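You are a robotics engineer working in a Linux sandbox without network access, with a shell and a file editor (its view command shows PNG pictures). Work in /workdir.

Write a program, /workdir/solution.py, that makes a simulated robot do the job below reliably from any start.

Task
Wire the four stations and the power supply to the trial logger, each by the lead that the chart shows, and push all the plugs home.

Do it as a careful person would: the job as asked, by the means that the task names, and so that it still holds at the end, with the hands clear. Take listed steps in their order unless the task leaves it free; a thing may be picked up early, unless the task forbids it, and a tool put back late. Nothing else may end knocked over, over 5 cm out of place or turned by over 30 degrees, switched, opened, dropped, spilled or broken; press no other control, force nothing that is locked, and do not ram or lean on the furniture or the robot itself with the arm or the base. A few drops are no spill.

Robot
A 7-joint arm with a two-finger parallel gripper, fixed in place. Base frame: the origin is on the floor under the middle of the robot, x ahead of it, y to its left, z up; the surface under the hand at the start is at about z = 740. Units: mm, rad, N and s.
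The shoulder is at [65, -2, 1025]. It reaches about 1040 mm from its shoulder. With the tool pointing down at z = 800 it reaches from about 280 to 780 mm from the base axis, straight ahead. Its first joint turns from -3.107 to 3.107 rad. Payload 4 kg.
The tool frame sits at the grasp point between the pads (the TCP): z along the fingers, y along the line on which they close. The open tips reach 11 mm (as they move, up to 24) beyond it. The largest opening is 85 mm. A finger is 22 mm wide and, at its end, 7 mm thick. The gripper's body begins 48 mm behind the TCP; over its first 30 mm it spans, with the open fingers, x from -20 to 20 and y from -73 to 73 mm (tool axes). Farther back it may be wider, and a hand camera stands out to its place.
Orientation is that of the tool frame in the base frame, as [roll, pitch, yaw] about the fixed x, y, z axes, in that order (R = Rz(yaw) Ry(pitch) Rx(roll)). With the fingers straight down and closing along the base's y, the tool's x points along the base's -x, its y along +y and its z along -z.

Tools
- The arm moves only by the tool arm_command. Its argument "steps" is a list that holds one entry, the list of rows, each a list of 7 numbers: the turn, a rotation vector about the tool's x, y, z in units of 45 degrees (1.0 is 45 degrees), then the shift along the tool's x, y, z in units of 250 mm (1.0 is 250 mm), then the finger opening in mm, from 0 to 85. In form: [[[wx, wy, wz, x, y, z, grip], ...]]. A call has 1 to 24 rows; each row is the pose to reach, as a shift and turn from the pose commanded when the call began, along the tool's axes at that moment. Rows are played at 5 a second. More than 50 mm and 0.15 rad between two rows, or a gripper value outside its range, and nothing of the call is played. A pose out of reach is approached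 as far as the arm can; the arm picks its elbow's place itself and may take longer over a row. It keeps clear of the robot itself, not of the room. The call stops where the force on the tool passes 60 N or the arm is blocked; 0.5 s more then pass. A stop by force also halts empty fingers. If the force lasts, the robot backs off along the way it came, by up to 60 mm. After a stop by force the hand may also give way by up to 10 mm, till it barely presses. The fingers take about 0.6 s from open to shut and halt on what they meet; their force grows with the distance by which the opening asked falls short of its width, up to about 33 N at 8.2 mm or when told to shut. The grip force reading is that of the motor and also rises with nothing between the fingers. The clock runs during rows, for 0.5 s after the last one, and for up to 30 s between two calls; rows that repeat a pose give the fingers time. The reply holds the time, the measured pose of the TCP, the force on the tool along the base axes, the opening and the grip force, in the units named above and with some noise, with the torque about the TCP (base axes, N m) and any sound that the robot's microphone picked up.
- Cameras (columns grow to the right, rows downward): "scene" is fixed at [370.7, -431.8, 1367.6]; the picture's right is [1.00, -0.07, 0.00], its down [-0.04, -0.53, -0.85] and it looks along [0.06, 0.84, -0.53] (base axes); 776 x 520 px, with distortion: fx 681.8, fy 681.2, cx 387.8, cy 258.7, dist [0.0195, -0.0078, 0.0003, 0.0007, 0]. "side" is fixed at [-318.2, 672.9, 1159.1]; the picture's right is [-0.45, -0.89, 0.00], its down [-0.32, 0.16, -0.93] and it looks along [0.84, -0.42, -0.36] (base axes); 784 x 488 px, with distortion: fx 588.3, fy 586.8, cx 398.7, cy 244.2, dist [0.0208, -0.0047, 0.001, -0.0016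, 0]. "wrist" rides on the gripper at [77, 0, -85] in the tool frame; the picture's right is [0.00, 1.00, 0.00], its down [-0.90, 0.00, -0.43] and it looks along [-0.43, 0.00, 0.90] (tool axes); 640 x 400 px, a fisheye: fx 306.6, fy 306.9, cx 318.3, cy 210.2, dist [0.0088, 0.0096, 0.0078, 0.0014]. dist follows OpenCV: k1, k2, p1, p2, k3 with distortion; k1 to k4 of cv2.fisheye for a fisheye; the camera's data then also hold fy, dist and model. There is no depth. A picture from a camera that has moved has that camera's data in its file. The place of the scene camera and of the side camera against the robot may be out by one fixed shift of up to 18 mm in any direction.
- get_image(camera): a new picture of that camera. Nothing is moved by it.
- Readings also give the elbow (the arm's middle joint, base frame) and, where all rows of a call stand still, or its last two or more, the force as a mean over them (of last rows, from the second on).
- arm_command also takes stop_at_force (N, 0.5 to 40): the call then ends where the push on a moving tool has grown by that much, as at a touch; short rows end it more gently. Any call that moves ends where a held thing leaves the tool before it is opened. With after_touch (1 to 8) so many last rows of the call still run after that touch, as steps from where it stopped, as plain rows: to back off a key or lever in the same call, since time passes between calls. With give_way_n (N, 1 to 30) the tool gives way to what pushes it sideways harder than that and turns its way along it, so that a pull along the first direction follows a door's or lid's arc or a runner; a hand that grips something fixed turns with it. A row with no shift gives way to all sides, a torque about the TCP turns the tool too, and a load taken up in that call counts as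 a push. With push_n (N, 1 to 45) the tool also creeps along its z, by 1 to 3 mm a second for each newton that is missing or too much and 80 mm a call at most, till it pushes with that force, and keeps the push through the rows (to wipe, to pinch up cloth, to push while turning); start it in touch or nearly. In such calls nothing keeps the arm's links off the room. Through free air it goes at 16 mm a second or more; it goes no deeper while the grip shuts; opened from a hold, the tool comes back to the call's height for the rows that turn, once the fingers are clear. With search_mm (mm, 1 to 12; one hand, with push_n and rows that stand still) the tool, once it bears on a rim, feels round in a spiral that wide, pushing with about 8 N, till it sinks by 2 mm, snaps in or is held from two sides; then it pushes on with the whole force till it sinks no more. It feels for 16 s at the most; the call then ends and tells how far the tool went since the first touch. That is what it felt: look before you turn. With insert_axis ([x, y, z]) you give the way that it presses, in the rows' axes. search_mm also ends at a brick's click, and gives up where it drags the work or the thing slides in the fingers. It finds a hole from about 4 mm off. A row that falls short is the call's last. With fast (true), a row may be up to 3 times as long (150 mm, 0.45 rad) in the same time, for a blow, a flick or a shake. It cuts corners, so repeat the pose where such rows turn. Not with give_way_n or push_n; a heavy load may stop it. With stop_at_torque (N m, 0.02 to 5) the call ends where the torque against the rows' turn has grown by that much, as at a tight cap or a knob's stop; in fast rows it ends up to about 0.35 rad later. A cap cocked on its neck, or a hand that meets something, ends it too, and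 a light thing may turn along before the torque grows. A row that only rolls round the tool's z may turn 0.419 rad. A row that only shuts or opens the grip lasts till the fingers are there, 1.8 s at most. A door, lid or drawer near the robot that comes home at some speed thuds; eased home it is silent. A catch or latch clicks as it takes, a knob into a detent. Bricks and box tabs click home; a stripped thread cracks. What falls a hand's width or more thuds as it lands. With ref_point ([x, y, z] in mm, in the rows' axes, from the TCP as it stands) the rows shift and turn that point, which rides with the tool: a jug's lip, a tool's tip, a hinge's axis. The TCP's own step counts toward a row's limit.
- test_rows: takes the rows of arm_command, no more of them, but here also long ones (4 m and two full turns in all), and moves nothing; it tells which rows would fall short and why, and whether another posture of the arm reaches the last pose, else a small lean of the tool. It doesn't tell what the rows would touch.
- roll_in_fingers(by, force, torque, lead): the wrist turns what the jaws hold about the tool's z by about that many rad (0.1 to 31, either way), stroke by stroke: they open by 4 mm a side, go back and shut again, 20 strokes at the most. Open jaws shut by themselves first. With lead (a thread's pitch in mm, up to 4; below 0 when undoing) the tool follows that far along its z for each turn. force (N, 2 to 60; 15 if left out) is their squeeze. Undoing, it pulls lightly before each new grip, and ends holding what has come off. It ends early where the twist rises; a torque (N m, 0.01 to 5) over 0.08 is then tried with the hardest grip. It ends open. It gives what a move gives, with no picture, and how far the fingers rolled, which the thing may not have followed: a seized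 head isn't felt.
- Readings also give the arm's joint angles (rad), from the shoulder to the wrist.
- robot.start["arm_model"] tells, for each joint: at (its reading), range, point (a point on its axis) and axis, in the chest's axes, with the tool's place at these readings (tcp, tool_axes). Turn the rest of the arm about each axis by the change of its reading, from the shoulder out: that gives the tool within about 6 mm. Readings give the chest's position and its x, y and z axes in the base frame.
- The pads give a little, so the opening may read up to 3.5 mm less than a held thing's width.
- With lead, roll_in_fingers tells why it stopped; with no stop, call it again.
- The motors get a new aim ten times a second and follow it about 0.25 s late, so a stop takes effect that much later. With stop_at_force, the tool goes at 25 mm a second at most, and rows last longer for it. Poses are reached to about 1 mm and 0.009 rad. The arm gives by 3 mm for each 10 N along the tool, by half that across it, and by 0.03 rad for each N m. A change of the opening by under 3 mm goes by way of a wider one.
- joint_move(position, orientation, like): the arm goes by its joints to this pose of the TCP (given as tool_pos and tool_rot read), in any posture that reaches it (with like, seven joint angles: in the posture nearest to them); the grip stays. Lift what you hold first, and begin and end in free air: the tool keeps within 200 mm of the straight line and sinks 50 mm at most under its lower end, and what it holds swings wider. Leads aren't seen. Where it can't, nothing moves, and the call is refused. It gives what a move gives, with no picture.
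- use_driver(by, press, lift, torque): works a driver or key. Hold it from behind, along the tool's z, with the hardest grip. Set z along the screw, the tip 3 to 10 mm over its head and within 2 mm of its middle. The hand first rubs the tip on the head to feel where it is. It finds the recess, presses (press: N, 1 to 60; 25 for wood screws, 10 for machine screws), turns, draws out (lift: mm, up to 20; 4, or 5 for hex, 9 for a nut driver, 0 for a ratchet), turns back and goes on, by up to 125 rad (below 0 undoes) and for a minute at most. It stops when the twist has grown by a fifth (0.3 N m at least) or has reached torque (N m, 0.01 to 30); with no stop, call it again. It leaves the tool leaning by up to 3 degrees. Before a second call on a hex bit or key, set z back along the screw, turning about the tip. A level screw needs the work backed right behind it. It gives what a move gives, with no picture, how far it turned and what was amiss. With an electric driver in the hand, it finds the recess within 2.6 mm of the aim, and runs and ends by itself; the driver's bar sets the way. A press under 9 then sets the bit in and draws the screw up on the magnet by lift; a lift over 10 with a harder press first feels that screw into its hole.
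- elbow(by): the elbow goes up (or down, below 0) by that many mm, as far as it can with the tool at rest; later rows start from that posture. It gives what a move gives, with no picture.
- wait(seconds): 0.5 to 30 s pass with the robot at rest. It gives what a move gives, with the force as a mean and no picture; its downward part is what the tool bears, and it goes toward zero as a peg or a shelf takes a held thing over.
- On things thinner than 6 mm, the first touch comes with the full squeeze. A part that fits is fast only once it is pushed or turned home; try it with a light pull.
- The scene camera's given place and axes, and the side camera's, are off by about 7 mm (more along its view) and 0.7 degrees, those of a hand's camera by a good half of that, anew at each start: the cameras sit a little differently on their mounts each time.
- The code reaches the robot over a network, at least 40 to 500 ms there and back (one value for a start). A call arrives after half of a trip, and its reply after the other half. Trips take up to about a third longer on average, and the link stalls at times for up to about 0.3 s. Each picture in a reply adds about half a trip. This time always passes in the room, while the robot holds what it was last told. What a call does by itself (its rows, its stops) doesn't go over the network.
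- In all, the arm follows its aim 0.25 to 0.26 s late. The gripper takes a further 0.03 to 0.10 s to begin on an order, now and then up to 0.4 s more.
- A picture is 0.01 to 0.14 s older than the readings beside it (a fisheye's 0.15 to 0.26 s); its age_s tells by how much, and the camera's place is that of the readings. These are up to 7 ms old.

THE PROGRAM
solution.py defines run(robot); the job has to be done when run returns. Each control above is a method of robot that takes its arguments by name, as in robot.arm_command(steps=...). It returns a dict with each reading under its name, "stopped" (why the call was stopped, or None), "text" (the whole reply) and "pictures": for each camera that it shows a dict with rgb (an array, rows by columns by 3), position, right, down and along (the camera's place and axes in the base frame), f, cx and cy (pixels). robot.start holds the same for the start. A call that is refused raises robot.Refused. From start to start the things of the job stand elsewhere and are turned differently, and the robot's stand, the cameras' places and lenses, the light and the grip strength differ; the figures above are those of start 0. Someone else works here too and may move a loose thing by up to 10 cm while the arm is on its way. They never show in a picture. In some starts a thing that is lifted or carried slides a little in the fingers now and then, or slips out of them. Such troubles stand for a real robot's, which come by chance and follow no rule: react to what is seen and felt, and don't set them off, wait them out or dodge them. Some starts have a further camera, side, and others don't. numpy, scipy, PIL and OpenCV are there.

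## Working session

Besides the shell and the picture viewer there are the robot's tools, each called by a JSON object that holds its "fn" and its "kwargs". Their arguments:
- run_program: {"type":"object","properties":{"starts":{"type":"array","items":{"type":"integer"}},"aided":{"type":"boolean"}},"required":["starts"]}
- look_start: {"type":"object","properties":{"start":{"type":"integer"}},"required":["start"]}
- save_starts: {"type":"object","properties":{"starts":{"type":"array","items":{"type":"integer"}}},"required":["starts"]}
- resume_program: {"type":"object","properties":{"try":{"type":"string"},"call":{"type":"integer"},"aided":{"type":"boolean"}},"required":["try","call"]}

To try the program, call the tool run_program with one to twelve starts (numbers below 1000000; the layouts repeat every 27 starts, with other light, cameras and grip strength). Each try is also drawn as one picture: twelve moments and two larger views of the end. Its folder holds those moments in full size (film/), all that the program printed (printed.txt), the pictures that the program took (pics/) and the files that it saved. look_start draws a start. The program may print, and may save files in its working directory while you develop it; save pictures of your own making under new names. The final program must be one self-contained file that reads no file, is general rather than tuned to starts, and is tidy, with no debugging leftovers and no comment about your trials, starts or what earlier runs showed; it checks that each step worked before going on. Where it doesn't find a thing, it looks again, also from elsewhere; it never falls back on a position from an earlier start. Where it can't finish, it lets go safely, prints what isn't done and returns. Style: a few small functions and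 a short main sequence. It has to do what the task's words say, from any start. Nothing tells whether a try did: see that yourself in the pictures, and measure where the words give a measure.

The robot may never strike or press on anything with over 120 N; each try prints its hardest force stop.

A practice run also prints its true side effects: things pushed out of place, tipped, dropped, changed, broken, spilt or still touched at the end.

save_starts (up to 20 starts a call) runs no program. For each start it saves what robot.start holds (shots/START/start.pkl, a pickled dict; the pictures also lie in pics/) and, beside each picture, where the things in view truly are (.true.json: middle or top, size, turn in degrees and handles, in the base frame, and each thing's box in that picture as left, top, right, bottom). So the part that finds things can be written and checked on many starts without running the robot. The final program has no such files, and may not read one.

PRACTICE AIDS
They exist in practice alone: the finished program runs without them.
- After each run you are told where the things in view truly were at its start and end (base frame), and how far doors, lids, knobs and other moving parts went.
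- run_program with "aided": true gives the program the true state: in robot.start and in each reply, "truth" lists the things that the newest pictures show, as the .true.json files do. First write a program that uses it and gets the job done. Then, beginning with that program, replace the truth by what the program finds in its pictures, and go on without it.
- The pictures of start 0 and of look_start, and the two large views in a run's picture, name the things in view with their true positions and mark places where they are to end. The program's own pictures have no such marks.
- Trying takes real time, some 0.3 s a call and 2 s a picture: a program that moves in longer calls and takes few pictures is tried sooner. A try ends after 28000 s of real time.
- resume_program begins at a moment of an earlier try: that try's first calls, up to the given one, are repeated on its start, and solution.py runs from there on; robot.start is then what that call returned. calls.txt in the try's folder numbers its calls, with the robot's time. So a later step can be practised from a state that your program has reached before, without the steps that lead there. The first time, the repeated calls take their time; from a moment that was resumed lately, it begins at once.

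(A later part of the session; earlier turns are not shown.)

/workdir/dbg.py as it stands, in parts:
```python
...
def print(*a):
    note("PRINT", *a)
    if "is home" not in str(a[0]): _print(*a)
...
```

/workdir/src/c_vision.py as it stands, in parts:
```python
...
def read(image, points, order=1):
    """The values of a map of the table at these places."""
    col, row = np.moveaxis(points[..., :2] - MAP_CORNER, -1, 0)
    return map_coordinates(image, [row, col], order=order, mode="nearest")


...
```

```bash
cd /workdir; cat > sm.py <<'E'
import sys,re
# summary of a run's log: sm.py RUN [t0 t1 for full lines]
L=open(sys.argv[1]+'/log.txt').read().split('\n'); t=0; shot=0
full=[float(x) for x in sys.argv[2:4]]
for l in L:
    m=re.search(r' t(\d+) p\[',l)
    if m: t=int(m[1])
    if l.startswith('SHOT'): shot=int(l.split()[1])
    l=re.sub(r'\[\s+','[',re.sub(r'  +',' ',l)).replace('array','')
    if full:
        if full[0]<=t<=full[1]: print(re.sub(r'<(wire_next|wire_all)','',l).replace('pick<pick','pick').replace('stopped in row','STOP').replace('the force on the tool changed by as much as was asked','force')[:200])
    elif l.startswith('LOOSE'): print(f'\n{t}s #{shot}',l.split('->')[1],end=' ')
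    elif l.startswith('INSPECT'): print(f'#{shot}',' '.join(l.split()[2:]).replace('cable','c'),end=' ')
    elif l.startswith('GRIP'): print('G',re.findall(r'\[[^]]*\]',l)[1],l[-5:].strip()[0],end=' ')
    elif l.startswith('PRINT'): print('=>','ok' if 'is home' in l else l[6:].replace('will try again: the ','')[:60],end='')
    elif l.startswith('EDGE'): print(l[:90],end='')
    elif l.startswith('OUT'): print(' '+l.split()[-1],end='')
print()
E
for s in 19 3 17; do python3 sm.py runs/010_start$s; done; grep LOOSE runs/010_start3/log.txt | head -3; grep LOOSE runs/010_start3/log.txt | tail -1;  grep LOOSE runs/010_start19/log.txt | tail -1
```

```text
EDGE -195 [515.3 375. 739.3] [3.7 -2.8 -3.9 -0.3 0. 0.3]
63s #12  white POWER #13 [143.5 -38.4 7. ] 148 0.92 c 43 err (([0.7, 1.3, -0.7]), 0, 90) G [147.8 15. 0. ] T => ok
107s #15  white DC IN #16 [121.5 -68.7 7. ] 146 0.93 c 50 err (([0.7, 1.3, -0.7]), 0, 90) G [146. 15. 0.] T => ok
148s #18  blue READER #19 [115. -133.1 6. ] 175 0.88 c 50 err (([0.3, 0.1, -0.7]), 0, 90) G [175.3 8. -19. ] T => blue plug is not rightly in the fingers (gap 0.0 mm)
180s #21  blue DATA #22 [118.8 -166.6 6. ] -171 0.79 c 50 err (([0.1, 0.2, -0.7]), 0, 90) G [-171. 8. 19.] T => blue plug is not rightly in the fingers (gap 0.0 mm)
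211s #24  green FORCE #25 [-147.4 -155.1 7. ] 8 0.9 c 50 err (([-0.9, -0.1, -0.7]), 1, 90) G [7.6 15. 0. ] F => ok
267s #27  blue READER #28 [113. -136.3 6. ] 176 0.74 c 50 err (([0.2, -0.2, -0.7]), -1, 90) G [176.3 8. -19. ] T => blue plug is not rightly in the fingers (gap 0.2 mm)
341s #30  blue READER #31 [271.9 38.8 6. ] 87 0.92 c 50 err (([0.1, 0.7, -0.7]), -1, 90) G [87.2 15. 0. ] T => ok
380s #33  blue DATA #34 [145.9 -139.3 6. ] 168 0.84 c 50 err (([0.4, 0.8, -0.7]), 0, 90) G [168.4 15. 0. ] T => ok
422s #36  red TOUCH #37 [-140.5 -38.1 7. ] -2 0.87 c 50 err (([-0.1, -0.1, -0.7]), 1, 90) G [-1.9 15. 0. ] T => ok
468s #39  green CH 3 #40 [49.1 -135.6 7. ] 165 0.91 c 50 err (([0.6, 0.9, -0.7]), -1, 90) G [165.4 15. 0. ] T => ok
510s #42  red CH 1 #43 [-204. -74.1 7. ] 26 0.89 c 50 err (([-0.1, 0.5, -0.7]), 1, 90) G [25.7 15. 0. ] T => ok
551s #45  yellow ROTARY #46 [-125.5 -11.2 7. ] 12 0.62 c 27 err (([-0.1, 0.4, -0.7]), 0, 90) G [11.7 2. -13. ] T => fingers did not get down beside the lead=> Traceback (most recent call last):
EDGE -194 [516.5 304.5 739.7] [-1.4 -0.5 -0.5 -0.5 -0.2 0.1]
58s #12  white POWER => white plug is not where it was seen
78s #15  white POWER => white plug is not where it was seen
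96s #18  blue READER #19 [174.6 -100.1 6. ] 165 0.9 c 50 err (([0.1, -1.4, -0.3]), -1, 90) G [165.5 15. 0. ] T => ok
147s #21  blue DATA #22 [165.7 -135.1 6. ] 165 0.9 c 50 err (([-0.3, -1.2, -0.3]), 0, 90) G [165.4 15. 0. ] T => ok
191s #24  white POWER => white plug is not where it was seen
210s #27  green FORCE #28 [-41.7 -157.1 7. ] -11 0.9 c 50 err (([-0.4, 0.6, -0.3]), 1, 90) G [-11.4 15. 0. ] F => ok
267s #30  green CH 3 #31 [32.7 -127.3 7. ] 46 0.9 c 50 err (([0.5, 0.6, -0.3]), 0, 90) G [46.3 15. 0. ] F => ok
310s #33  red TOUCH #34 [-85.4 -60.1 7. ] -17 0.88 c 46 err (([4.7, -9.1, -0.3]), 63, 90) G [-16.7 8. 0. ] F => ok
352s #36  red CH 1 #37 [-84.9 -40.5 7. ] -5 0.89 c 50 err (([-0.8, 1.1, -0.3]), 0, 90) G [-5. 15. -13.] F => ok
415s #40  white DC IN => Traceback (most recent call last):
EDGE -194 [551. 267.7 739.7] [2.3 3. -7.3 0.1 0.2 0.2]
53s #12  white POWER #13 [79.8 -52.2 7. ] 162 0.92 c 50 err (([-0.4, 0.8, -0.3]), 1, 90) G [161.6 15. 0. ] T => ok
96s #15  white DC IN #16 [74.7 -85.7 7. ] 165 0.92 c 50 err (([0.6, 0.6, -0.3]), 0, 90) G [164.8 15. 0. ] T => ok
132s #18  blue DATA #19 [43.8 -162.6 6. ] 175 0.88 c 50 err (([-0.7, 0.2, -0.3]), 0, 90) G [174.7 15. 0. ] T => ok
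173s #21  blue READER #22 [33.2 -124.2 6. ] -172 0.89 c 50 err (([-0.5, 0.8, -0.3]), 0, 90) G [-171.8 15. 0. ] T => ok
214s #24  green FORCE #25 [-131. -154.2 7. ] -14 0.9 c 50 err (([0.5, 0.1, -0.3]), 1, 90) G [-14.3 15. 0. ] F => ok
284s #27  green CH 3 #28 [-20.6 -53. 7. ] 26 0.89 c 14 err (([0.5, -0.3, -0.3]), 0, 84) G [25.7 15. -7. ] T => ok
321s #30  red TOUCH #31 [-92.5 -40.2 7. ] 65 0.9 c 50 err (([0.6, -0.1, -0.3]), 0, 90) G [65.4 15. 0. ] T => ok
359s #33  red CH 1 #34 [48.5 -115.5 7. ] 24 0.89 c 50 err (([0.2, -0.8, -0.3]), 0, 86) G [24. 15. 0.] T => ok
397s #36  yellow CH 2 #37 [-203.5 6.4 7. ] 0 0.85 c 50 err (([-0.2, -0.1, -0.3]), 0, 90) G [0.4 15. 0. ] T => ok
439s #39  yellow ROTARY #40 [-169.3 47.8 7. ] 85 0.91 c 50 err (([-0.4, -0.3, -0.3]), 1, 90) G [84.9 15. 0. ] T => ok -2.0 -1.0 -0.5 -1.5 -1.5 -2.0 -1.0 -1.0 -1.0 -1.5=> All ten plugs are home.
LOOSE r(-85,-60,-14,0.87) r(-83,-25,2,0.87) y(-205,40,19,0.89) y(-234,-0,31,0.83) g(-41,-158,-11,0.89) g(-37,-122,-10,0.85) b(175,-100,165,0.91) b(166,-135,165,0.90) w(71,-122,-163,0.84) -> white POWER
LOOSE r(-83,-24,2,0.88) r(-85,-60,-14,0.88) y(-204,41,19,0.88) y(-234,-0,31,0.84) g(-41,-158,-11,0.89) g(-37,-122,-10,0.85) b(174,-100,165,0.90) b(166,-135,165,0.89) w(63,-87,-165,0.84) w(72,-122,-163,0.74) -> white POWER
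LOOSE r(-83,-25,1,0.88) r(-85,-60,-14,0.87) y(-204,40,19,0.89) y(-234,-0,31,0.83) g(-41,-157,-11,0.89) g(-37,-122,-10,0.85) b(175,-100,165,0.91) b(166,-135,165,0.90) w(63,-87,-165,0.74) w(72,-122,-163,0.74) -> blue READER
LOOSE y(-188,-55,17,0.89) y(-207,40,17,0.89) w(-218,193,178,0.63) w(-89,194,-178,0.57) -> white DC IN
LOOSE y(-126,-12,16,0.65) y(-145,-22,-114,0.56) -> yellow ROTARY
```

```bash
cd /workdir && ls && wc -l src/*.py && cat src/a_base.py
```

```text
__pycache__
ba0.pkl
ba0.py
ba1.py
dbg.py
dev.py
geo.py
kin.py
lg.pkl
lg.py
mk.sh
mont.py
o1.py
o2.py
pics
pk.py
runs
shots
sm.py
solution.py
src
st.py
start0
t1.py
t2.py
t3.py
t4.py
t5.py
t6.py
t7.py
t_logger.py
view
x1.py
xlib.py
  241 src/a_base.py
  137 src/b_survey.py
  116 src/c_vision.py
  204 src/d_bench.py
  245 src/e_work.py
  943 total
"""Wire the four stations and the power supply to the trial logger.

The hand camera finds the logger, is calibrated on its sockets and then finds the stations.
Each plug is located in two pictures, picked up, carried to its socket and felt home.
Lengths are in mm and angles in degrees. Once the logger is found, places are in the bench
frame: x along the logger's face to the right, y into that face, z up from the table.
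"""
import contextlib
import functools
import itertools
import time
from collections import namedtuple

import cv2
import numpy as np
from scipy.ndimage import map_coordinates
from scipy.optimize import least_squares, minimize
from scipy.spatial.transform import Rotation

Kind = namedtuple("Kind", "width height pin round")
Plug = namedtuple("Plug", "colour pos heading score")
Socket = namedtuple("Socket", "name colour pos")
Grip = namedtuple("Grip", "pos angles width offset cost")   # offset: the thing in the tool frame

JACK, USB, BARREL = Kind(14, 14, 30, True), Kind(17, 12, 9, False), Kind(14, 14, 10, True)
# The chart's columns from left to right: lead, its plugs, station, logger socket.
CHART = [("red", JACK, "TOUCH", "CH 1"), ("yellow", JACK, "ROTARY", "CH 2"),
         ("green", JACK, "FORCE", "CH 3"), ("blue", USB, "READER", "DATA"),
         ("white", BARREL, "POWER", "DC IN")]
KINDS = {colour: kind for colour, kind, _, _ in CHART}
HUES = {"red": 0, "yellow": 50, "green": 128, "blue": 219}
ORDER = ["white", "blue", "green", "red", "yellow"]     # keeps wired cables off the loose plugs
BODY, CABLE, SLACK = 30, 4, 430     # a plug body's length, a cable's thickness and easy span
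PUSH = 20                           # N, twice what a socket's detent needs
SOCKET_Z, SOCKET_PITCH = 40, 40
LOGGER = (215, 78, 69)              # width, depth, height
STATION = [(34, 0, 70), (28, 8, 112), (12, 24, 152)]    # tiers: half width, set back, height
CHART_FOOT = 220                    # the chart leans back from about here
MAP_CORNER, MAP_SIZE = np.array([-580, -260]), (1160, 600)

TIP = 23.8                          # the nearly shut fingers end this far beyond the TCP
# A finger and its links along the tool's z: z, thickness, half width.
FINGER = np.array([(-85, 52, 14), (-72, 52, 14), (-50, 42, 14), (-30, 33, 14), (-22, 31, 14),
                   (-3, 22, 13), (18, 14, 12), (TIP, 7, 11)])
HAND_BLOCKS = [((-20, -20, -30), (20, 20, -15)), ((-20, -30, -100), (20, 30, -45)),
               ((30, -13, -119), (99, 13, -84)), ((-53, -15, -122), (-32, 15, -85)),
               ((-40, -40, -125), (40, 40, -100)), ((-48, -48, -165), (80, 48, -140))]
PLAY = 7                            # how much wider than a thing the fingers open for it
UPPER_ARM, FOREARM, HAND = 421, 314, 310
REACH = 718                         # shoulder to wrist, with the elbow still a little bent
OVER_CABLES = 105                   # TCP height at which the fingers pass over every cable
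HUB = np.array([0, -100, 270])      # free air in front of the logger
INWARD = 90                         # heading of a plug that points into a socket
X, Y, Z = np.eye(3)


class Trouble(Exception):
    """A step did not work."""


# ---------------------------------------------------------------- geometry

def wrap(angle):
    return (angle + 180) % 360 - 180


def turned(heading, pitch=0, roll=0):
    """Axes of a thing whose x points along the heading, raised by pitch."""
    return Rotation.from_euler("ZXY", [heading, -roll, -pitch], degrees=True).as_matrix()


def way(heading):
    angle = np.radians(heading)
    return np.stack([np.cos(angle), np.sin(angle), 0 * angle], -1)


def hand_axes(angles):
    """Tool axes for (heading, tilt, roll): the camera trails, the fingers lean forward by tilt."""
    return turned(*angles) * [-1, 1, -1]


def corners(low, high):
    return np.array(list(itertools.product(*zip(low, high))), float)


def grid(low, high, spacing):
    """Points that fill a box, at most spacing apart."""
    lines = [np.linspace(a, b, int(np.ceil((b - a) / spacing)) + 1) for a, b in zip(low, high)]
    return np.array(list(itertools.product(*lines)))


# ---------------------------------------------------------------- camera

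class Shot:
    """A picture of the hand camera, placed in the working frame."""

    def __init__(self, data, origin, frame):
        self.data, self.rgb = data, data["rgb"]
        self.given_pos = (np.asarray(data["position"]) - origin) @ frame
        self.given_axes = np.array([data["right"], data["down"], data["along"]]) @ frame
        self.remount(np.zeros(6))

    def remount(self, mount):
        """Correct the camera's given place by a shift and a turn in its own axes."""
        self.pos = self.given_pos + mount[:3] @ self.given_axes
        self.axes = Rotation.from_rotvec(mount[3:], degrees=True).as_matrix().T @ self.given_axes
        return self

    def project(self, points):
        x, y, z = np.moveaxis((points - self.pos) @ self.axes.T, -1, 0)
        r, d = np.hypot(x, y) + 1e-9, self.data
        theta = np.arctan2(r, z)
        scale = theta * np.polyval([*d["dist"][::-1], 1], theta ** 2) / r
        return np.stack([d["f"] * x * scale + d["cx"], d["fy"] * y * scale + d["cy"]], -1)

    def flatten(self, corner, across, down, size):
        """The picture as it falls on a plane, and the picture's pixel behind each of its own."""
        col, row = np.meshgrid(np.arange(size[0]), np.arange(size[1]))
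        pixels = self.project(corner + col[..., None] * across + row[..., None] * down)
        pixels = pixels.astype(np.float32)
        return cv2.remap(self.rgb.astype(np.float32), pixels, None, cv2.INTER_LINEAR), pixels

    def cast(self, points, z):
        """Where points appear on the level plane at height z."""
        rays = points - self.pos
        return self.pos + rays * ((z - self.pos[2]) / np.minimum(rays[..., 2:], -1))


# ---------------------------------------------------------------- arm

class Arm:
    """Motion and readings in the working frame. The elbow is kept out to the right."""

    def __init__(self, robot):
        self.robot, self.reading = robot, robot.start
        self.origin, self.frame = 740 * Z, np.eye(3)
        self.base_shoulder = np.add(robot.start["chest position"], robot.start["arm_model"]["point"][1])
        self.mount, self.grip, self.heard = np.zeros(6), 85.0, ""

    def reframe(self, origin, heading):
        """Move the working frame to origin, with its y along heading."""
        self.origin = self.origin + self.frame @ origin
        self.frame = self.frame @ turned(heading - INWARD)

    @property
    def base(self):
        return -self.origin @ self.frame

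    @property
    def pos(self):
        return (np.array(self.reading["tool_pos"]) - self.origin) @ self.frame

    @property
    def axes(self):
        return self.frame.T @ Rotation.from_euler("xyz", self.reading["tool_rot"]).as_matrix()

    @property
    def angles(self):
        heading, roll, tilt = Rotation.from_matrix(self.axes * [-1, 1, -1]).as_euler("ZXY", degrees=True)
        return np.array([heading, -tilt, -roll])

    @property
    def gap(self):
        return self.reading["finger_gap"]

    @property
    def flipped(self):
        return self.reading["joint angles"][5] < 0

    def posture(self, pos, angles, flipped):
        """Joint angles, roughly, for this tool pose with the elbow level; None if out of reach."""
        axes = self.frame @ hand_axes(angles)
        span = self.origin + self.frame @ pos - HAND * axes[:, 2] - self.base_shoulder
        length = np.linalg.norm(span)
        if not 300 < length < REACH:
            return None
        along = (length ** 2 + UPPER_ARM ** 2 - FOREARM ** 2) / (2 * length)
        right = np.cross(span, Z) / np.hypot(*span[:2])
        upper = span * along / length + right * np.sqrt(UPPER_ARM ** 2 - along ** 2)
        fore = (span - upper) / FOREARM
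        x, y, z = fore @ axes
        side = -1 if flipped else 1
        return np.array([np.arctan2(upper[1], upper[0]), 1.5, -1.6, np.arccos(fore @ upper / UPPER_ARM),
                         1.6 * side, np.arccos(z) * side, np.arctan2(y * side, x * side)])

    def reaches(self, pos, angles, flipped):
        joints = self.posture(pos, angles, flipped)
        return joints is not None and abs(joints[5]) < 2.0 and abs(joints[6]) < 2.9

    def repose(self, pos, angles, flipped):
        """Go by the joints to a pose in free air, with the wrist the given way round."""
        orientation = Rotation.from_matrix(self.frame @ hand_axes(angles)).as_euler("xyz")
        self.reading = self.robot.joint_move(position=(self.origin + self.frame @ pos).tolist(),
                                             orientation=orientation.tolist(),
                                             like=self.posture(pos, angles, flipped).tolist())

    def play(self, poses, **options):
        """One call through these (place, axes); True unless it was stopped."""
        pos, axes = self.pos, self.axes
        rows = [[*Rotation.from_matrix(axes.T @ a).as_rotvec(degrees=True) / 45,
                 *(p - pos) @ axes / 250, self.grip] for p, a in poses]
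        self.reading = self.robot.arm_command(steps=[np.array(rows).tolist()], **options)
        self.heard += str(self.reading.get("heard", ""))
        return not self.reading["stopped"]

    def unwound(self, pos, angles):
        """The angles, with the heading reached by the turn that the last joint has room for."""
        turn = wrap(angles[0] - self.angles[0])
        joints = self.posture(pos, angles, self.flipped)
        if joints is not None:
            needed = np.degrees(joints[6] - self.reading["joint angles"][6])
            turn += 360 * round((needed - turn) / 360)
        return np.array([self.angles[0] + turn, *angles[1:]])

    def move(self, pos, angles=None, step=40, **options):
        """Go in a straight line, step mm a row at most; True unless it was stopped."""
        pos0, angles0 = self.pos, self.angles
        turn = np.zeros(3) if angles is None else self.unwound(pos, angles) - angles0
        count = int(max(np.linalg.norm(pos - pos0) / step, np.linalg.norm(turn) / 7.5)) + 1
        for shares in np.array_split(np.arange(1, count + 1) / count, count // 22 + 1):
            poses = [(pos0 + s * (pos - pos0), hand_axes(angles0 + s * turn)) for s in shares]
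            if not self.play(poses, **options):
                return False
        return True

    def settle(self, pos, angles):
        """Take out what a longer move has left of its error."""
        for _ in range(2):
            if np.linalg.norm(self.pos - pos) > 0.8 or np.abs(wrap(self.angles - angles)).max() > 0.4:
                self.move(pos, angles)

    def set_grip(self, opening):
        self.grip = float(opening)
        self.play([(self.pos, self.axes)] * 3)

    def shoot(self):
        time.sleep(0.7)     # the picture is older than the readings, so the arm must have settled
        picture = self.robot.get_image(camera="wrist")["pictures"]["wrist"]
        return Shot(picture, self.origin, self.frame).remount(self.mount)
```

```bash
cd /workdir && cat src/b_survey.py src/c_vision.py
```

```text
# ---------------------------------------------------------------- logger, stations and sockets

def spot_logger(shot, base):
    """(score, middle of the front's foot, inward heading) of the best logger-sized blue patch."""
    corner, step = np.r_[shot.pos[:2] - 600, LOGGER[2]], 4
    flat, _ = shot.flatten(corner, step * X, step * Y, (300, 300))
    blueness = np.log((flat[..., 2] + 4) / (flat[..., 0] + 4))
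    blue = np.float32(blueness - np.median(blueness[flat.max(2) > 0]) > 0.35)
    grid = np.dstack(np.meshgrid(*[np.arange(-36, 37) * step] * 2))
    found = []
    for heading in range(-90, 90, 3):
        depth, width = np.moveaxis(np.abs(grid @ turned(heading)[:2, :2]), -1, 0)
        beyond = np.maximum(depth - LOGGER[1] / 2, width - LOGGER[0] / 2)
        top, rim = beyond < 0, (beyond >= 0) & (beyond < 18)
        _, score, _, at = cv2.minMaxLoc(cv2.filter2D(blue, -1, top / top.sum() - rim / rim.sum()))
        middle = np.r_[corner[:2] + step * np.array(at), 0]
        heading += 180 * (turned(heading)[:, 0] @ (middle - base) < 0)
        found.append((score, middle - turned(heading)[:, 0] * LOGGER[1] / 2, heading))
    return max(found, key=lambda f: f[0])


def find_logger(arm):
    """Put the working frame roughly at the logger, looking round for it if need be."""
    found = [spot_logger(Shot(arm.robot.start["pictures"]["wrist"], arm.origin, arm.frame), arm.base)]
    for azimuth in (35, 10, 60, -15):
        if max(f[0] for f in found) > 0.72:
            break
        arm.repose(turned(azimuth) @ [440, 0, 330], (azimuth, 10, 0), True)
        found.append(spot_logger(arm.shoot(), arm.base))
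    score, origin, heading = max(found, key=lambda f: f[0])
    if score < 0.55:
        raise Trouble("the logger was not found")
    arm.reframe(origin, heading)
    arm.repose(HUB, (INWARD, 25, 0), True)
    score, origin, heading = spot_logger(arm.shoot(), arm.base)
    if score > 0.65:
        arm.reframe(origin, heading)


def find_holes(shot, left, right, depth):
    """Socket openings on the upright plane y = depth as (place, is a slot), from left to right."""
    corner, step = np.array([left, depth, SOCKET_Z + 30]), 0.5
    flat, _ = shot.flatten(corner, step * X, -step * Z, (int((right - left) / step), 120))
    grey = cv2.GaussianBlur(flat.mean(2), (0, 0), 1)
    ring = cv2.ellipse(np.zeros((31, 47), np.uint8), (23, 15), (22, 14), 0, 0, 360, 1)
    panel, hole = cv2.erode(grey, ring), cv2.dilate(grey, np.ones((5, 5)))
    contrast = (panel - hole) / (panel + 20)
    holes = []
    while contrast.max() > 0.15:
        row, col = np.unravel_index(contrast.argmax(), contrast.shape)
        contrast[:, max(col - 40, 0):col + 40] = 0
        dark = np.uint8(grey < (panel[row, col] + hole[row, col]) / 2)
        _, labels, stats, centres = cv2.connectedComponentsWithStats(dark)
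        (width, height, area), centre = stats[labels[row, col], 2:] * step, centres[labels[row, col]]
        if 4.5 < width < 18 and 4 < height < 11 and area * step > 0.6 * width * height:
            holes.append((corner + step * (centre[0] * X - centre[1] * Z), width > 11))
    return sorted(holes, key=lambda h: h[0][0])


def face(arm, place, angles, distance):
    """Take a picture with the fingers pointing at a place from this far off."""
    if not arm.move(place - hand_axes(angles) @ [10, 0, distance], angles):
        raise Trouble("the hand was stopped on its way")
    return arm.shoot()


def number_holes(holes):
    """{column of the chart: place} for the holes that stand in one row with the logger's slot."""
    first = [kind for _, kind, _, _ in CHART].index(USB)
    rows = [{}]
    for anchor in (place for place, slot in holes if slot):
        rows.append({})
        for place, slot in holes:
            steps = (place - anchor) / SOCKET_PITCH
            column = first + round(steps[0])
            if 0 <= column < len(CHART) and slot == (column == first) \
                    and abs(steps[0] - round(steps[0])) < 0.2 and abs(steps[2]) < 0.15:
                rows[-1][column] = place
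    return max(rows, key=len)


def calibrate(arm):
    """Fit the camera's mount and the logger's place to its sockets, seen from many sides."""
    row = np.outer(np.arange(-2, 3) * SOCKET_PITCH, X)
    seen = []
    views = [(0, 38, 0), (32, 22, 0), (10, 18, -25), (0, 3, 0), (-10, 18, 25), (-32, 22, 0),
             (20, 32, 12), (-20, 32, -12), (18, 10, 10), (-18, 10, -10)]
    for turn, tilt, roll in views:
        shot = face(arm, SOCKET_Z * Z, (INWARD + turn, tilt, roll), 95)
        holes = number_holes(find_holes(shot, -125, 125, 0))
        if len(holes) >= 3:
            seen.append((shot, list(holes), shot.project(np.array(list(holes.values())))))
        if len(seen) == 6:
            break
    if len(seen) < 4:
        raise Trouble("the logger's sockets were not found")

    def misses(guess):
        sockets = row @ turned(guess[9]).T + guess[6:9] + SOCKET_Z * Z
        errors = [shot.remount(guess[:6]).project(sockets[columns]) - pixels for shot, columns, pixels in seen]
        return np.r_[np.ravel(np.vstack(errors)), guess[:6] * [.03, .03, .02, .4, .4, .4]]

    fit = least_squares(misses, np.zeros(10), loss="soft_l1", f_scale=0.4)
    if np.median(np.abs(fit.fun)) > 0.8:
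        raise Trouble("the views of the logger's sockets do not agree")
    arm.mount = fit.x[:6]
    arm.reframe(fit.x[6:9], INWARD + fit.x[9])
    return list(row + SOCKET_Z * Z)


def find_edge(arm):
    """How far in front of the logger the table ends: where the brightness steps down most."""
    arm.move(np.array([0, -110, 220]), (INWARD, 0, 0))
    flat, _ = arm.shoot().flatten(np.array([-200, -250, 0]), X, Y, (400, 130))
    profile = np.median(flat.mean(2), axis=1)
    return int(np.argmax(np.abs(profile[4:] - profile[:-4]))) + 2 - 250


def find_stations(arm):
    """The stations' sockets from left to right, looked for on both sides of the logger."""
    slots = [not kind.round for _, kind, _, _ in CHART]
    found = []
    for across in (300, -255, 380, 220, -190, -320):
        place = np.array([across, LOGGER[1] * 0.8, SOCKET_Z])
        arm.move(np.r_[arm.pos[0], -60, 160])
        shot = face(arm, place, (INWARD, 35, 15 * (across > 0)), 115)
        for hole, slot in find_holes(shot, across - 140, across + 140, place[1]):
            socket = shot.cast(hole, SOCKET_Z)
            new = all(abs(socket[0] - other[0]) > 25 for other, _ in found)
            if new and abs(socket[0]) > LOGGER[0] / 2 + 25 and abs(hole[2] - SOCKET_Z) < 15:
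                found.append((socket, slot))
        found.sort(key=lambda f: f[0][0])
        if [slot for _, slot in found] == slots:
            return [socket for socket, _ in found]
    raise Trouble("the stations' sockets were not found")


# ---------------------------------------------------------------- leads

class View:
    """A picture flattened onto the level plane at height z and sorted into the leads' colours."""

    def __init__(self, shot, bench, z):
        self.shot, self.z = shot, z
        rgb, pixels = shot.flatten(np.r_[MAP_CORNER, z], X, Y, MAP_SIZE)
        hidden = np.uint8((np.abs(pixels - [320, 200]) > [305, 197]).any(2))
        seated = [np.add(s.pos, [(-10, -44, -9), (10, 0, 9)]) for s in bench.filled if z < SOCKET_Z]
        for box in bench.boxes + seated:
            outline = shot.cast(corners(*box), z)[:, :2] - MAP_CORNER
            cv2.fillConvexPoly(hidden, cv2.convexHull(np.int32(outline.clip(-9999, 9999))), 1)
        self.seen = cv2.dilate(hidden, np.ones((5, 5))) == 0
        self.spots = np.moveaxis(np.indices(hidden.shape)[::-1], 0, -1) + MAP_CORNER
        edge = shot.cast(np.array([0, bench.edge + 4, 0]), z)[1]
        on_table = self.seen & (self.spots[..., 1] > edge)
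        rgb /= np.median(rgb[on_table & (np.linalg.norm(pixels - [320, 100], axis=2) < 170)], axis=0)
        hue, saturation, value = cv2.split(cv2.cvtColor(rgb, cv2.COLOR_RGB2HSV))
        grey, plain = rgb.mean(2), self.seen & (saturation < 0.2)
        level = np.ones_like(grey)      # the table's own brightness, place by place
        for low, high, size in ((0.55, 1.8, 71), (0.8, 1.12, 41), (0.85, 1.08, 31)):
            table = np.float32(on_table & plain & (grey > low * level) & (grey < high * level))
            level = (cv2.blur(grey * table, (size, size)) + 0.02 * level) / (cv2.blur(table, (size, size)) + 0.02)
        self.masks = {"white": np.clip((grey / level - 1.06) / 0.1, 0, 1) * plain}
        for colour, own_hue in HUES.items():
            vivid = saturation * (self.seen & (value > 0.25 * level) & (np.abs(wrap(hue - own_hue)) < 24))
            peak = cv2.dilate(cv2.blur(vivid, (5, 5)), np.ones((13, 13))).clip(0.42, 0.75)
            self.masks[colour] = np.clip((vivid / peak - 0.48) / 0.22, 0, 1)

    def match(self, colour, x, y, heading):
        """How well a plug at this place covers its colour, and no more than that: 1 at best."""
        kind, axes = KINDS[colour], way(np.array([heading, heading + 90]))[:, :2]
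        points, weights = outline_weights(kind)
        slant = np.abs(axes @ ([x, y] - self.shot.pos[:2])) / self.shot.pos[2]
        stretch = 1 + 0.7 * slant * kind.height / [BODY, kind.width]    # its sides show too
        return read(self.masks[colour], points * stretch @ axes + [x, y]) @ weights

    def fit(self, colour, pos):
        """The best-matching plug near a place."""
        starts = [np.r_[pos[:2] + shift * way(heading)[:2], heading]
                  for heading in range(0, 360, 15) for shift in (-7, 0, 7)]
        start = max(starts, key=lambda s: self.match(colour, *s))
        fits = [minimize(lambda s: -self.match(colour, *s), s, method="Nelder-Mead", options={
            "initial_simplex": s + np.vstack([np.zeros(3), np.diag([3, 3, 8])]), "xatol": 0.1})
                for s in (start, start + [0, 0, 180])]
        best = min(fits, key=lambda f: f.fun)
        pos = self.shot.cast(np.r_[best.x[:2], self.z], KINDS[colour].height / 2)
        return Plug(colour, pos, wrap(best.x[2]), -best.fun)

    def plugs(self, colour):
        """Everything of this colour that looks like a plug."""
        blobs, found = cv2.GaussianBlur(self.masks[colour], (0, 0), 4), []
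        for _ in range(10):
            _, strength, _, at = cv2.minMaxLoc(blobs)
            if strength < 0.58:
                break
            cv2.circle(blobs, at, 14, 0, -1)
            found.append(self.fit(colour, MAP_CORNER + at))
        return [plug for plug in found if plug.score > 0.42]

    def standing_out(self, socket):
        """How far the socket's plug is from home, by its rear end; infinite if there is none."""
        patch = socket.pos + grid((-14, -70, 0), (14, -16, 0), 0.5)
        widths = read(self.masks[socket.colour], patch).reshape(57, -1).sum(0) / 2
        wide = np.convolve(widths > (widths.max() + 9) / 2, np.ones(9), "valid") == 9
        return 70 - np.argmax(wide) / 2 - BODY if widths.max() > 11 and wide.any() else np.inf


def read(image, points, order=1):
    """The values of a map of the table at these places."""
    col, row = np.moveaxis(points[..., :2] - MAP_CORNER, -1, 0)
    return map_coordinates(image, [row, col], order=order, mode="nearest")


@functools.cache
def outline_weights(kind):
    """Points in and round a plug seen from above, and what its colour counts at each."""
    points = grid((-35.5, -11.5), (19.5, 11.5), 1)
    along, across = points[:, 0], np.abs(points[:, 1])
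    beyond = np.maximum(np.abs(along) - BODY / 2, across - kind.width / 2)
    tail = (along < -BODY / 2) & (across < np.interp(along, [-26, -24, -15], [2, 3, 4.5]))
    inside = (beyond < 0) | tail
    around = ~inside & (beyond < 4.5)
    ends = around & (across < kind.width / 2)
    ahead = ends & (along > 0) & ((across > 3) | (kind is JACK))
    zones = [(1, inside), (-0.55, around & ~ends), (-0.3, ahead), (-0.3, ends & (along < 0))]
    weights = sum(weight * zone / zone.sum() for weight, zone in zones)
    return points[weights != 0], weights[weights != 0]


def trace(mask, plug):
    """Points 6 mm apart along the cable that leaves a plug."""
    heading, turns = plug.heading + 180, np.arange(-30, 31, 5)
    path = [np.r_[plug.pos[:2], CABLE / 2] + 25 * way(heading)]
    while len(path) < 50:
        rays = way(heading + turns)[:, None] * np.arange(3, 22, 2)[:, None]
        support = read(mask, path[-1] + rays).mean(1) - 0.003 * np.abs(turns)
        if support.max() < 0.2:
            break
        heading += np.average(turns, weights=np.maximum(support - 0.8 * support.max(), 0))
        path.append(path[-1] + 6 * way(heading))
        across = path[-1] + np.outer(np.arange(-3, 4), way(heading + 90))
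        path[-1] = np.average(across, axis=0, weights=read(mask, across) + 0.1)


def distinct(plugs):
    """The best match of each group that lies on one spot, the best first."""
    kept = []
    for plug in sorted(plugs, key=lambda p: -p.score):
        if all(np.linalg.norm(plug.pos - other.pos) > 13 for other in kept):
            kept.append(plug)
    return kept
```

```bash
cd /workdir && cat src/d_bench.py
```

```text
# ---------------------------------------------------------------- what is known of the bench

class Bench:
    """The sockets, what sits in them, the loose plugs, and the height of all that on the table."""

    def __init__(self, logger_places, station_places, edge):
        self.edge = edge
        self.sockets = [Socket(name, colour, tuple(place))
                        for (colour, _, *names), *places in zip(CHART, station_places, logger_places)
                        for name, place in zip(names, places)]
        self.boxes = [[(-LOGGER[0] / 2, 0, 0), (LOGGER[0] / 2, *LOGGER[1:])]]
        for x, y, _ in station_places:
            self.boxes += [[(x - half, y + front, 0), (x + half, y + 76, top)] for half, front, top in STATION]
        self.boxes += [[(-330, CHART_FOOT + 0.4 * z, 0), (330, 450, z + 20)] for z in range(0, 260, 20)]
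        self.filled, self.loose, self.failed = set(), [], []
        self.cables = {colour: np.zeros(MAP_SIZE[::-1], np.float32) for colour in KINDS}
        self.chart_heights()

    def free(self, colour=None):
        return [s for s in self.sockets if s not in self.filled and colour in (None, s.colour)]

    def failures(self, plug):
        """How often it has been tried in vain to deal with a plug at this spot."""
        return sum(p.colour == plug.colour and np.linalg.norm(p.pos - plug.pos) < 20 for p in self.failed)

    def note_cables(self, view):
        near = view.seen & (np.linalg.norm(view.spots - view.shot.pos[:2], axis=2) < 1.1 * view.shot.pos[2])
        for colour, mask in view.masks.items():
            self.cables[colour][near] = mask[near]

    def chart_heights(self, without=None):
        """Draw the height map anew, leaving out one loose plug."""
        heights = np.float32(CABLE * (np.max(list(self.cables.values()), axis=0) > 0.7))
        if without is not None:
            stamp(heights, without.pos, without.heading, (-30, -13), (BODY / 2 + KINDS[without.colour].pin, 13), 0)
        for plug in self.loose:
            kind = KINDS[plug.colour]
            if plug is not without:
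                stamp(heights, plug.pos, plug.heading, (-26, -4), (BODY / 2 + kind.pin, 4), 11)
                stamp(heights, plug.pos, plug.heading, (-15, 1.5 - kind.width / 2), (15, kind.width / 2 - 1.5), kind.height)
        for socket in self.filled:
            stamp(heights, socket.pos, INWARD, (-55, -10), (0, 10), SOCKET_Z + 9)
        for low, high in sorted(self.boxes, key=lambda box: box[1][2]):
            stamp(heights, np.zeros(2), 0, np.subtract(low[:2], 2), np.add(high[:2], 2), high[2] + 3)
        self.heights = heights

    def clear(self, points):
        return bool((points[..., 2] > read(self.heights, points, order=0)).all())

    def fits(self, pos, angles, opening):
        """Whether the hand has room at this pose."""
        return self.clear(pos + hand_points(opening) @ hand_axes(angles).T)


def stamp(image, pos, heading, low, high, value):
    """Fill a rectangle, given along and across a heading from pos, in a map of the table."""
    outline = corners(low, high)[[0, 1, 3, 2]] @ turned(heading)[:2, :2].T + pos[:2] - MAP_CORNER
    cv2.fillConvexPoly(image, np.int32(outline.round()), float(value))


@functools.cache
def hand_points(opening):
    """Points all over the hand, in the tool frame."""
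    parts = [grid(low, high, 11) for low, high in HAND_BLOCKS]
    for z in np.r_[TIP, 21, 18:-86:-5]:
        thickness, half = (np.interp(z, FINGER[:, 0], FINGER[:, i]) for i in (1, 2))
        finger = grid((-half, opening / 2, z), (half, opening / 2 + thickness, z), 4 if z > 5 else 12)
        parts += [finger, finger * [1, -1, 1]]
    return np.vstack(parts)


# ---------------------------------------------------------------- planning

def wrists(arm):
    return arm.flipped, not arm.flipped


def grips(bench, point, heading, width, tilts, rolls, shifts, lifts):
    """The grips with room for the hand on a thing that lies at point, the best first."""
    opening = width + PLAY
    tips = corners((-11, -opening / 2 - 7, TIP), (11, opening / 2 + 7, TIP))
    choices = sorted((abs(tilt - 15) / 40 + abs(roll) / 30 + abs(shift + 2) / 20 + lift / 15, tilt, roll, shift, lift)
                     for tilt, roll, shift, lift in itertools.product(tilts, rolls, shifts, lifts))
    for cost, tilt, roll, shift, lift in choices:
        angles = np.array([heading, tilt, roll], float)
        axes = hand_axes(angles)
        depth = TIP + (0.8 + lift - point[2] - (tips @ axes[2]).min()) / axes[2, 2]
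        pos = point + shift * way(heading) + (depth - TIP) * axes[:, 2]
        if depth > -0.2 * width and bench.fits(pos, angles, opening):
            yield Grip(pos, angles, width, (point - pos) @ axes, cost)


def body_grips(bench, plug, reverse=False):
    kind = KINDS[plug.colour]
    others = np.any([mask > 0.7 for colour, mask in bench.cables.items() if colour != plug.colour], axis=0)

    def uncovered(shift):
        patch = grid((shift - 11, -3, 0), (min(shift + 11, 11), 3, 0), 1) @ turned(plug.heading).T
        return read(others, plug.pos + patch, order=0).mean() < 0.06

    sign = -1 if reverse else 1
    return grips(bench, plug.pos, plug.heading + 180 * reverse, kind.width, tilts=(15, 8, 22, 29, 2),
                 rolls=(0, 7, -7, 13, -13, 19, -19), shifts=[sign * s for s in (-2, -8) if uncovered(s)],
                 lifts=(0, CABLE))


def seat_pose(arm, bench, grip, socket, flipped):
    """The hand's pose when the plug in this grip is home in the socket; None if there is none."""
    for roll in (0, 10, 18, 25, 32, -10, -18) if KINDS[socket.colour].round else (0,):
        angles = np.array([INWARD, grip.angles[1], roll])
        pos = socket.pos - (BODY / 2 + 0.8) * Y - hand_axes(angles) @ grip.offset
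        if arm.reaches(pos, angles, flipped) and bench.fits(pos, angles, grip.width + PLAY):
            return pos, angles
    return None


def plan_transfer(arm, bench, plug, socket):
    """(grip, wrist, seat pose) for taking a plug straight to a socket; None if that can't be done."""
    for grip in body_grips(bench, plug):
        for flipped in wrists(arm):
            seat = arm.reaches(grip.pos, grip.angles, flipped) and seat_pose(arm, bench, grip, socket, flipped)
            if seat:
                return grip, flipped, seat
    return None


def choose(arm, bench):
    """The loose plug and the socket to deal with next."""
    options = []
    for plug in bench.loose:
        bench.chart_heights(without=plug)
        others = [p for p in bench.loose if p is not plug]
        for socket in bench.free(plug.colour):
            plan = plan_transfer(arm, bench, plug, socket)
            cost = plan[0].cost if plan else 1.6
            cost += 2 * ORDER.index(plug.colour) + 2.5 * bench.failures(plug) + 8 * max(0.6 - plug.score, 0)
            cost += 3 * len(bench.free(plug.colour)) + 0.2 * (abs(socket.pos[0]) < LOGGER[0] / 2)
            cost += 3 * sum(abs(p.pos[0] - socket.pos[0]) < 45 and -85 < p.pos[1] - socket.pos[1] < 0 for p in others)
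            for twin in (p for p in others if p.colour == plug.colour):
                on_the_left = (plug.pos - twin.pos) @ way(plug.heading + 90) > 0
                cost += 0.4 * (on_the_left != (socket == min(bench.free(plug.colour), key=lambda s: s.pos[0])))
            options.append((cost, plug, socket))
    return min(options, key=lambda option: option[0])[1:]


def awkwardness(arm, bench, colour, pos, heading):
    """How badly a plug would lie here for being wired; infinite if it could not be."""
    grip = next(grips(bench, pos, heading, KINDS[colour].width + 10, (15,), (0,), (-2,), (CABLE + 0.5,)), None)
    anchored = all(np.linalg.norm(s.pos - pos) < SLACK for s in bench.filled if s.colour == colour)
    if grip is None or not anchored or not bench.edge + 40 < pos[1] < LOGGER[1] / 2 \
            or not any(arm.reaches(grip.pos, grip.angles, flipped) for flipped in wrists(arm)):
        return np.inf
    under = read(bench.heights, pos + grid((-28, -22, 0), (22, 22, 0), 3) @ turned(heading).T, order=0)
    pin = read(bench.heights, pos + np.outer(np.arange(15, 50, 3), way(heading)), order=0)
    return 250 * np.minimum(under, 20).mean() + 20 * pin.max()


def plan_put_down(arm, bench, plug, grip, flipped, headings):
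    """The hand's pose for laying the held plug down on the nearest free spot; None if there is none."""
    options = []
    for heading in headings:
        angles = np.array([grip.angles[0] + heading - plug.heading, grip.angles[1], 0])
        for spot in grid((-380, bench.edge + 45, plug.pos[2]), (380, 10, plug.pos[2]), 20):
            options.append((np.linalg.norm(spot - plug.pos) + 1.5 * abs(wrap(heading - plug.heading)), spot, heading, angles))
    best = (np.inf, None)
    for cost, spot, heading, angles in sorted(options, key=lambda option: option[0]):
        pos = spot - hand_axes(angles) @ grip.offset
        if cost < best[0] and arm.reaches(pos, angles, flipped) and bench.fits(pos + CABLE * Z, angles, grip.width + PLAY):
            cost += awkwardness(arm, bench, plug.colour, spot, heading)
            best = min(best, (cost, (pos, angles)), key=lambda option: option[0])
    return best[1]


def plan_drag(arm, bench, plug):
    """(grip, wrist, shift) for pulling a plug into the open by its cable; None if that can't be done."""
    cable = trace(bench.cables[plug.colour], plug)
    for k in range(3 + 2 * bench.failures(plug), len(cable) - 2):
        along = cable[k - 2] - cable[k + 2]
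        heading = np.degrees(np.arctan2(along[1], along[0]))
        pinches = [(grip, flipped) for turn in (0, 180)
                   for grip in grips(bench, cable[k], heading + turn, CABLE + 5, (2,), (0,), (0,), (0,))
                   for flipped in wrists(arm) if arm.reaches(grip.pos, grip.angles, flipped)]
        if not pinches or cable[k][1] < bench.edge + 8:
            continue
        (grip, flipped), options = pinches[0], []
        for direction in range(0, 360, 20):
            pos, length = plug.pos, np.linalg.norm((cable[k] - plug.pos)[:2])
            for distance in range(10, 240, 10):
                shift = distance * way(direction)
                if cable[k][1] + shift[1] < bench.edge + 25 or not arm.reaches(grip.pos + shift, grip.angles, flipped) \
                        or not bench.fits(grip.pos + shift + 16 * Z, grip.angles, grip.width + PLAY):
                    break
                taut = (pos - cable[k] - shift) * [1, 1, 0]
                if np.linalg.norm(taut) < length - 5:
                    break
                pos = pos - taut * (1 - length / np.linalg.norm(taut))
                trailing = np.degrees(np.arctan2(taut[1], taut[0]))
                options.append((distance + awkwardness(arm, bench, plug.colour, pos, trailing), direction, distance))
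        if options and np.isfinite(min(options)[0]):
            _, direction, distance = min(options)
            return grip, flipped, distance * way(direction)
    return None
```

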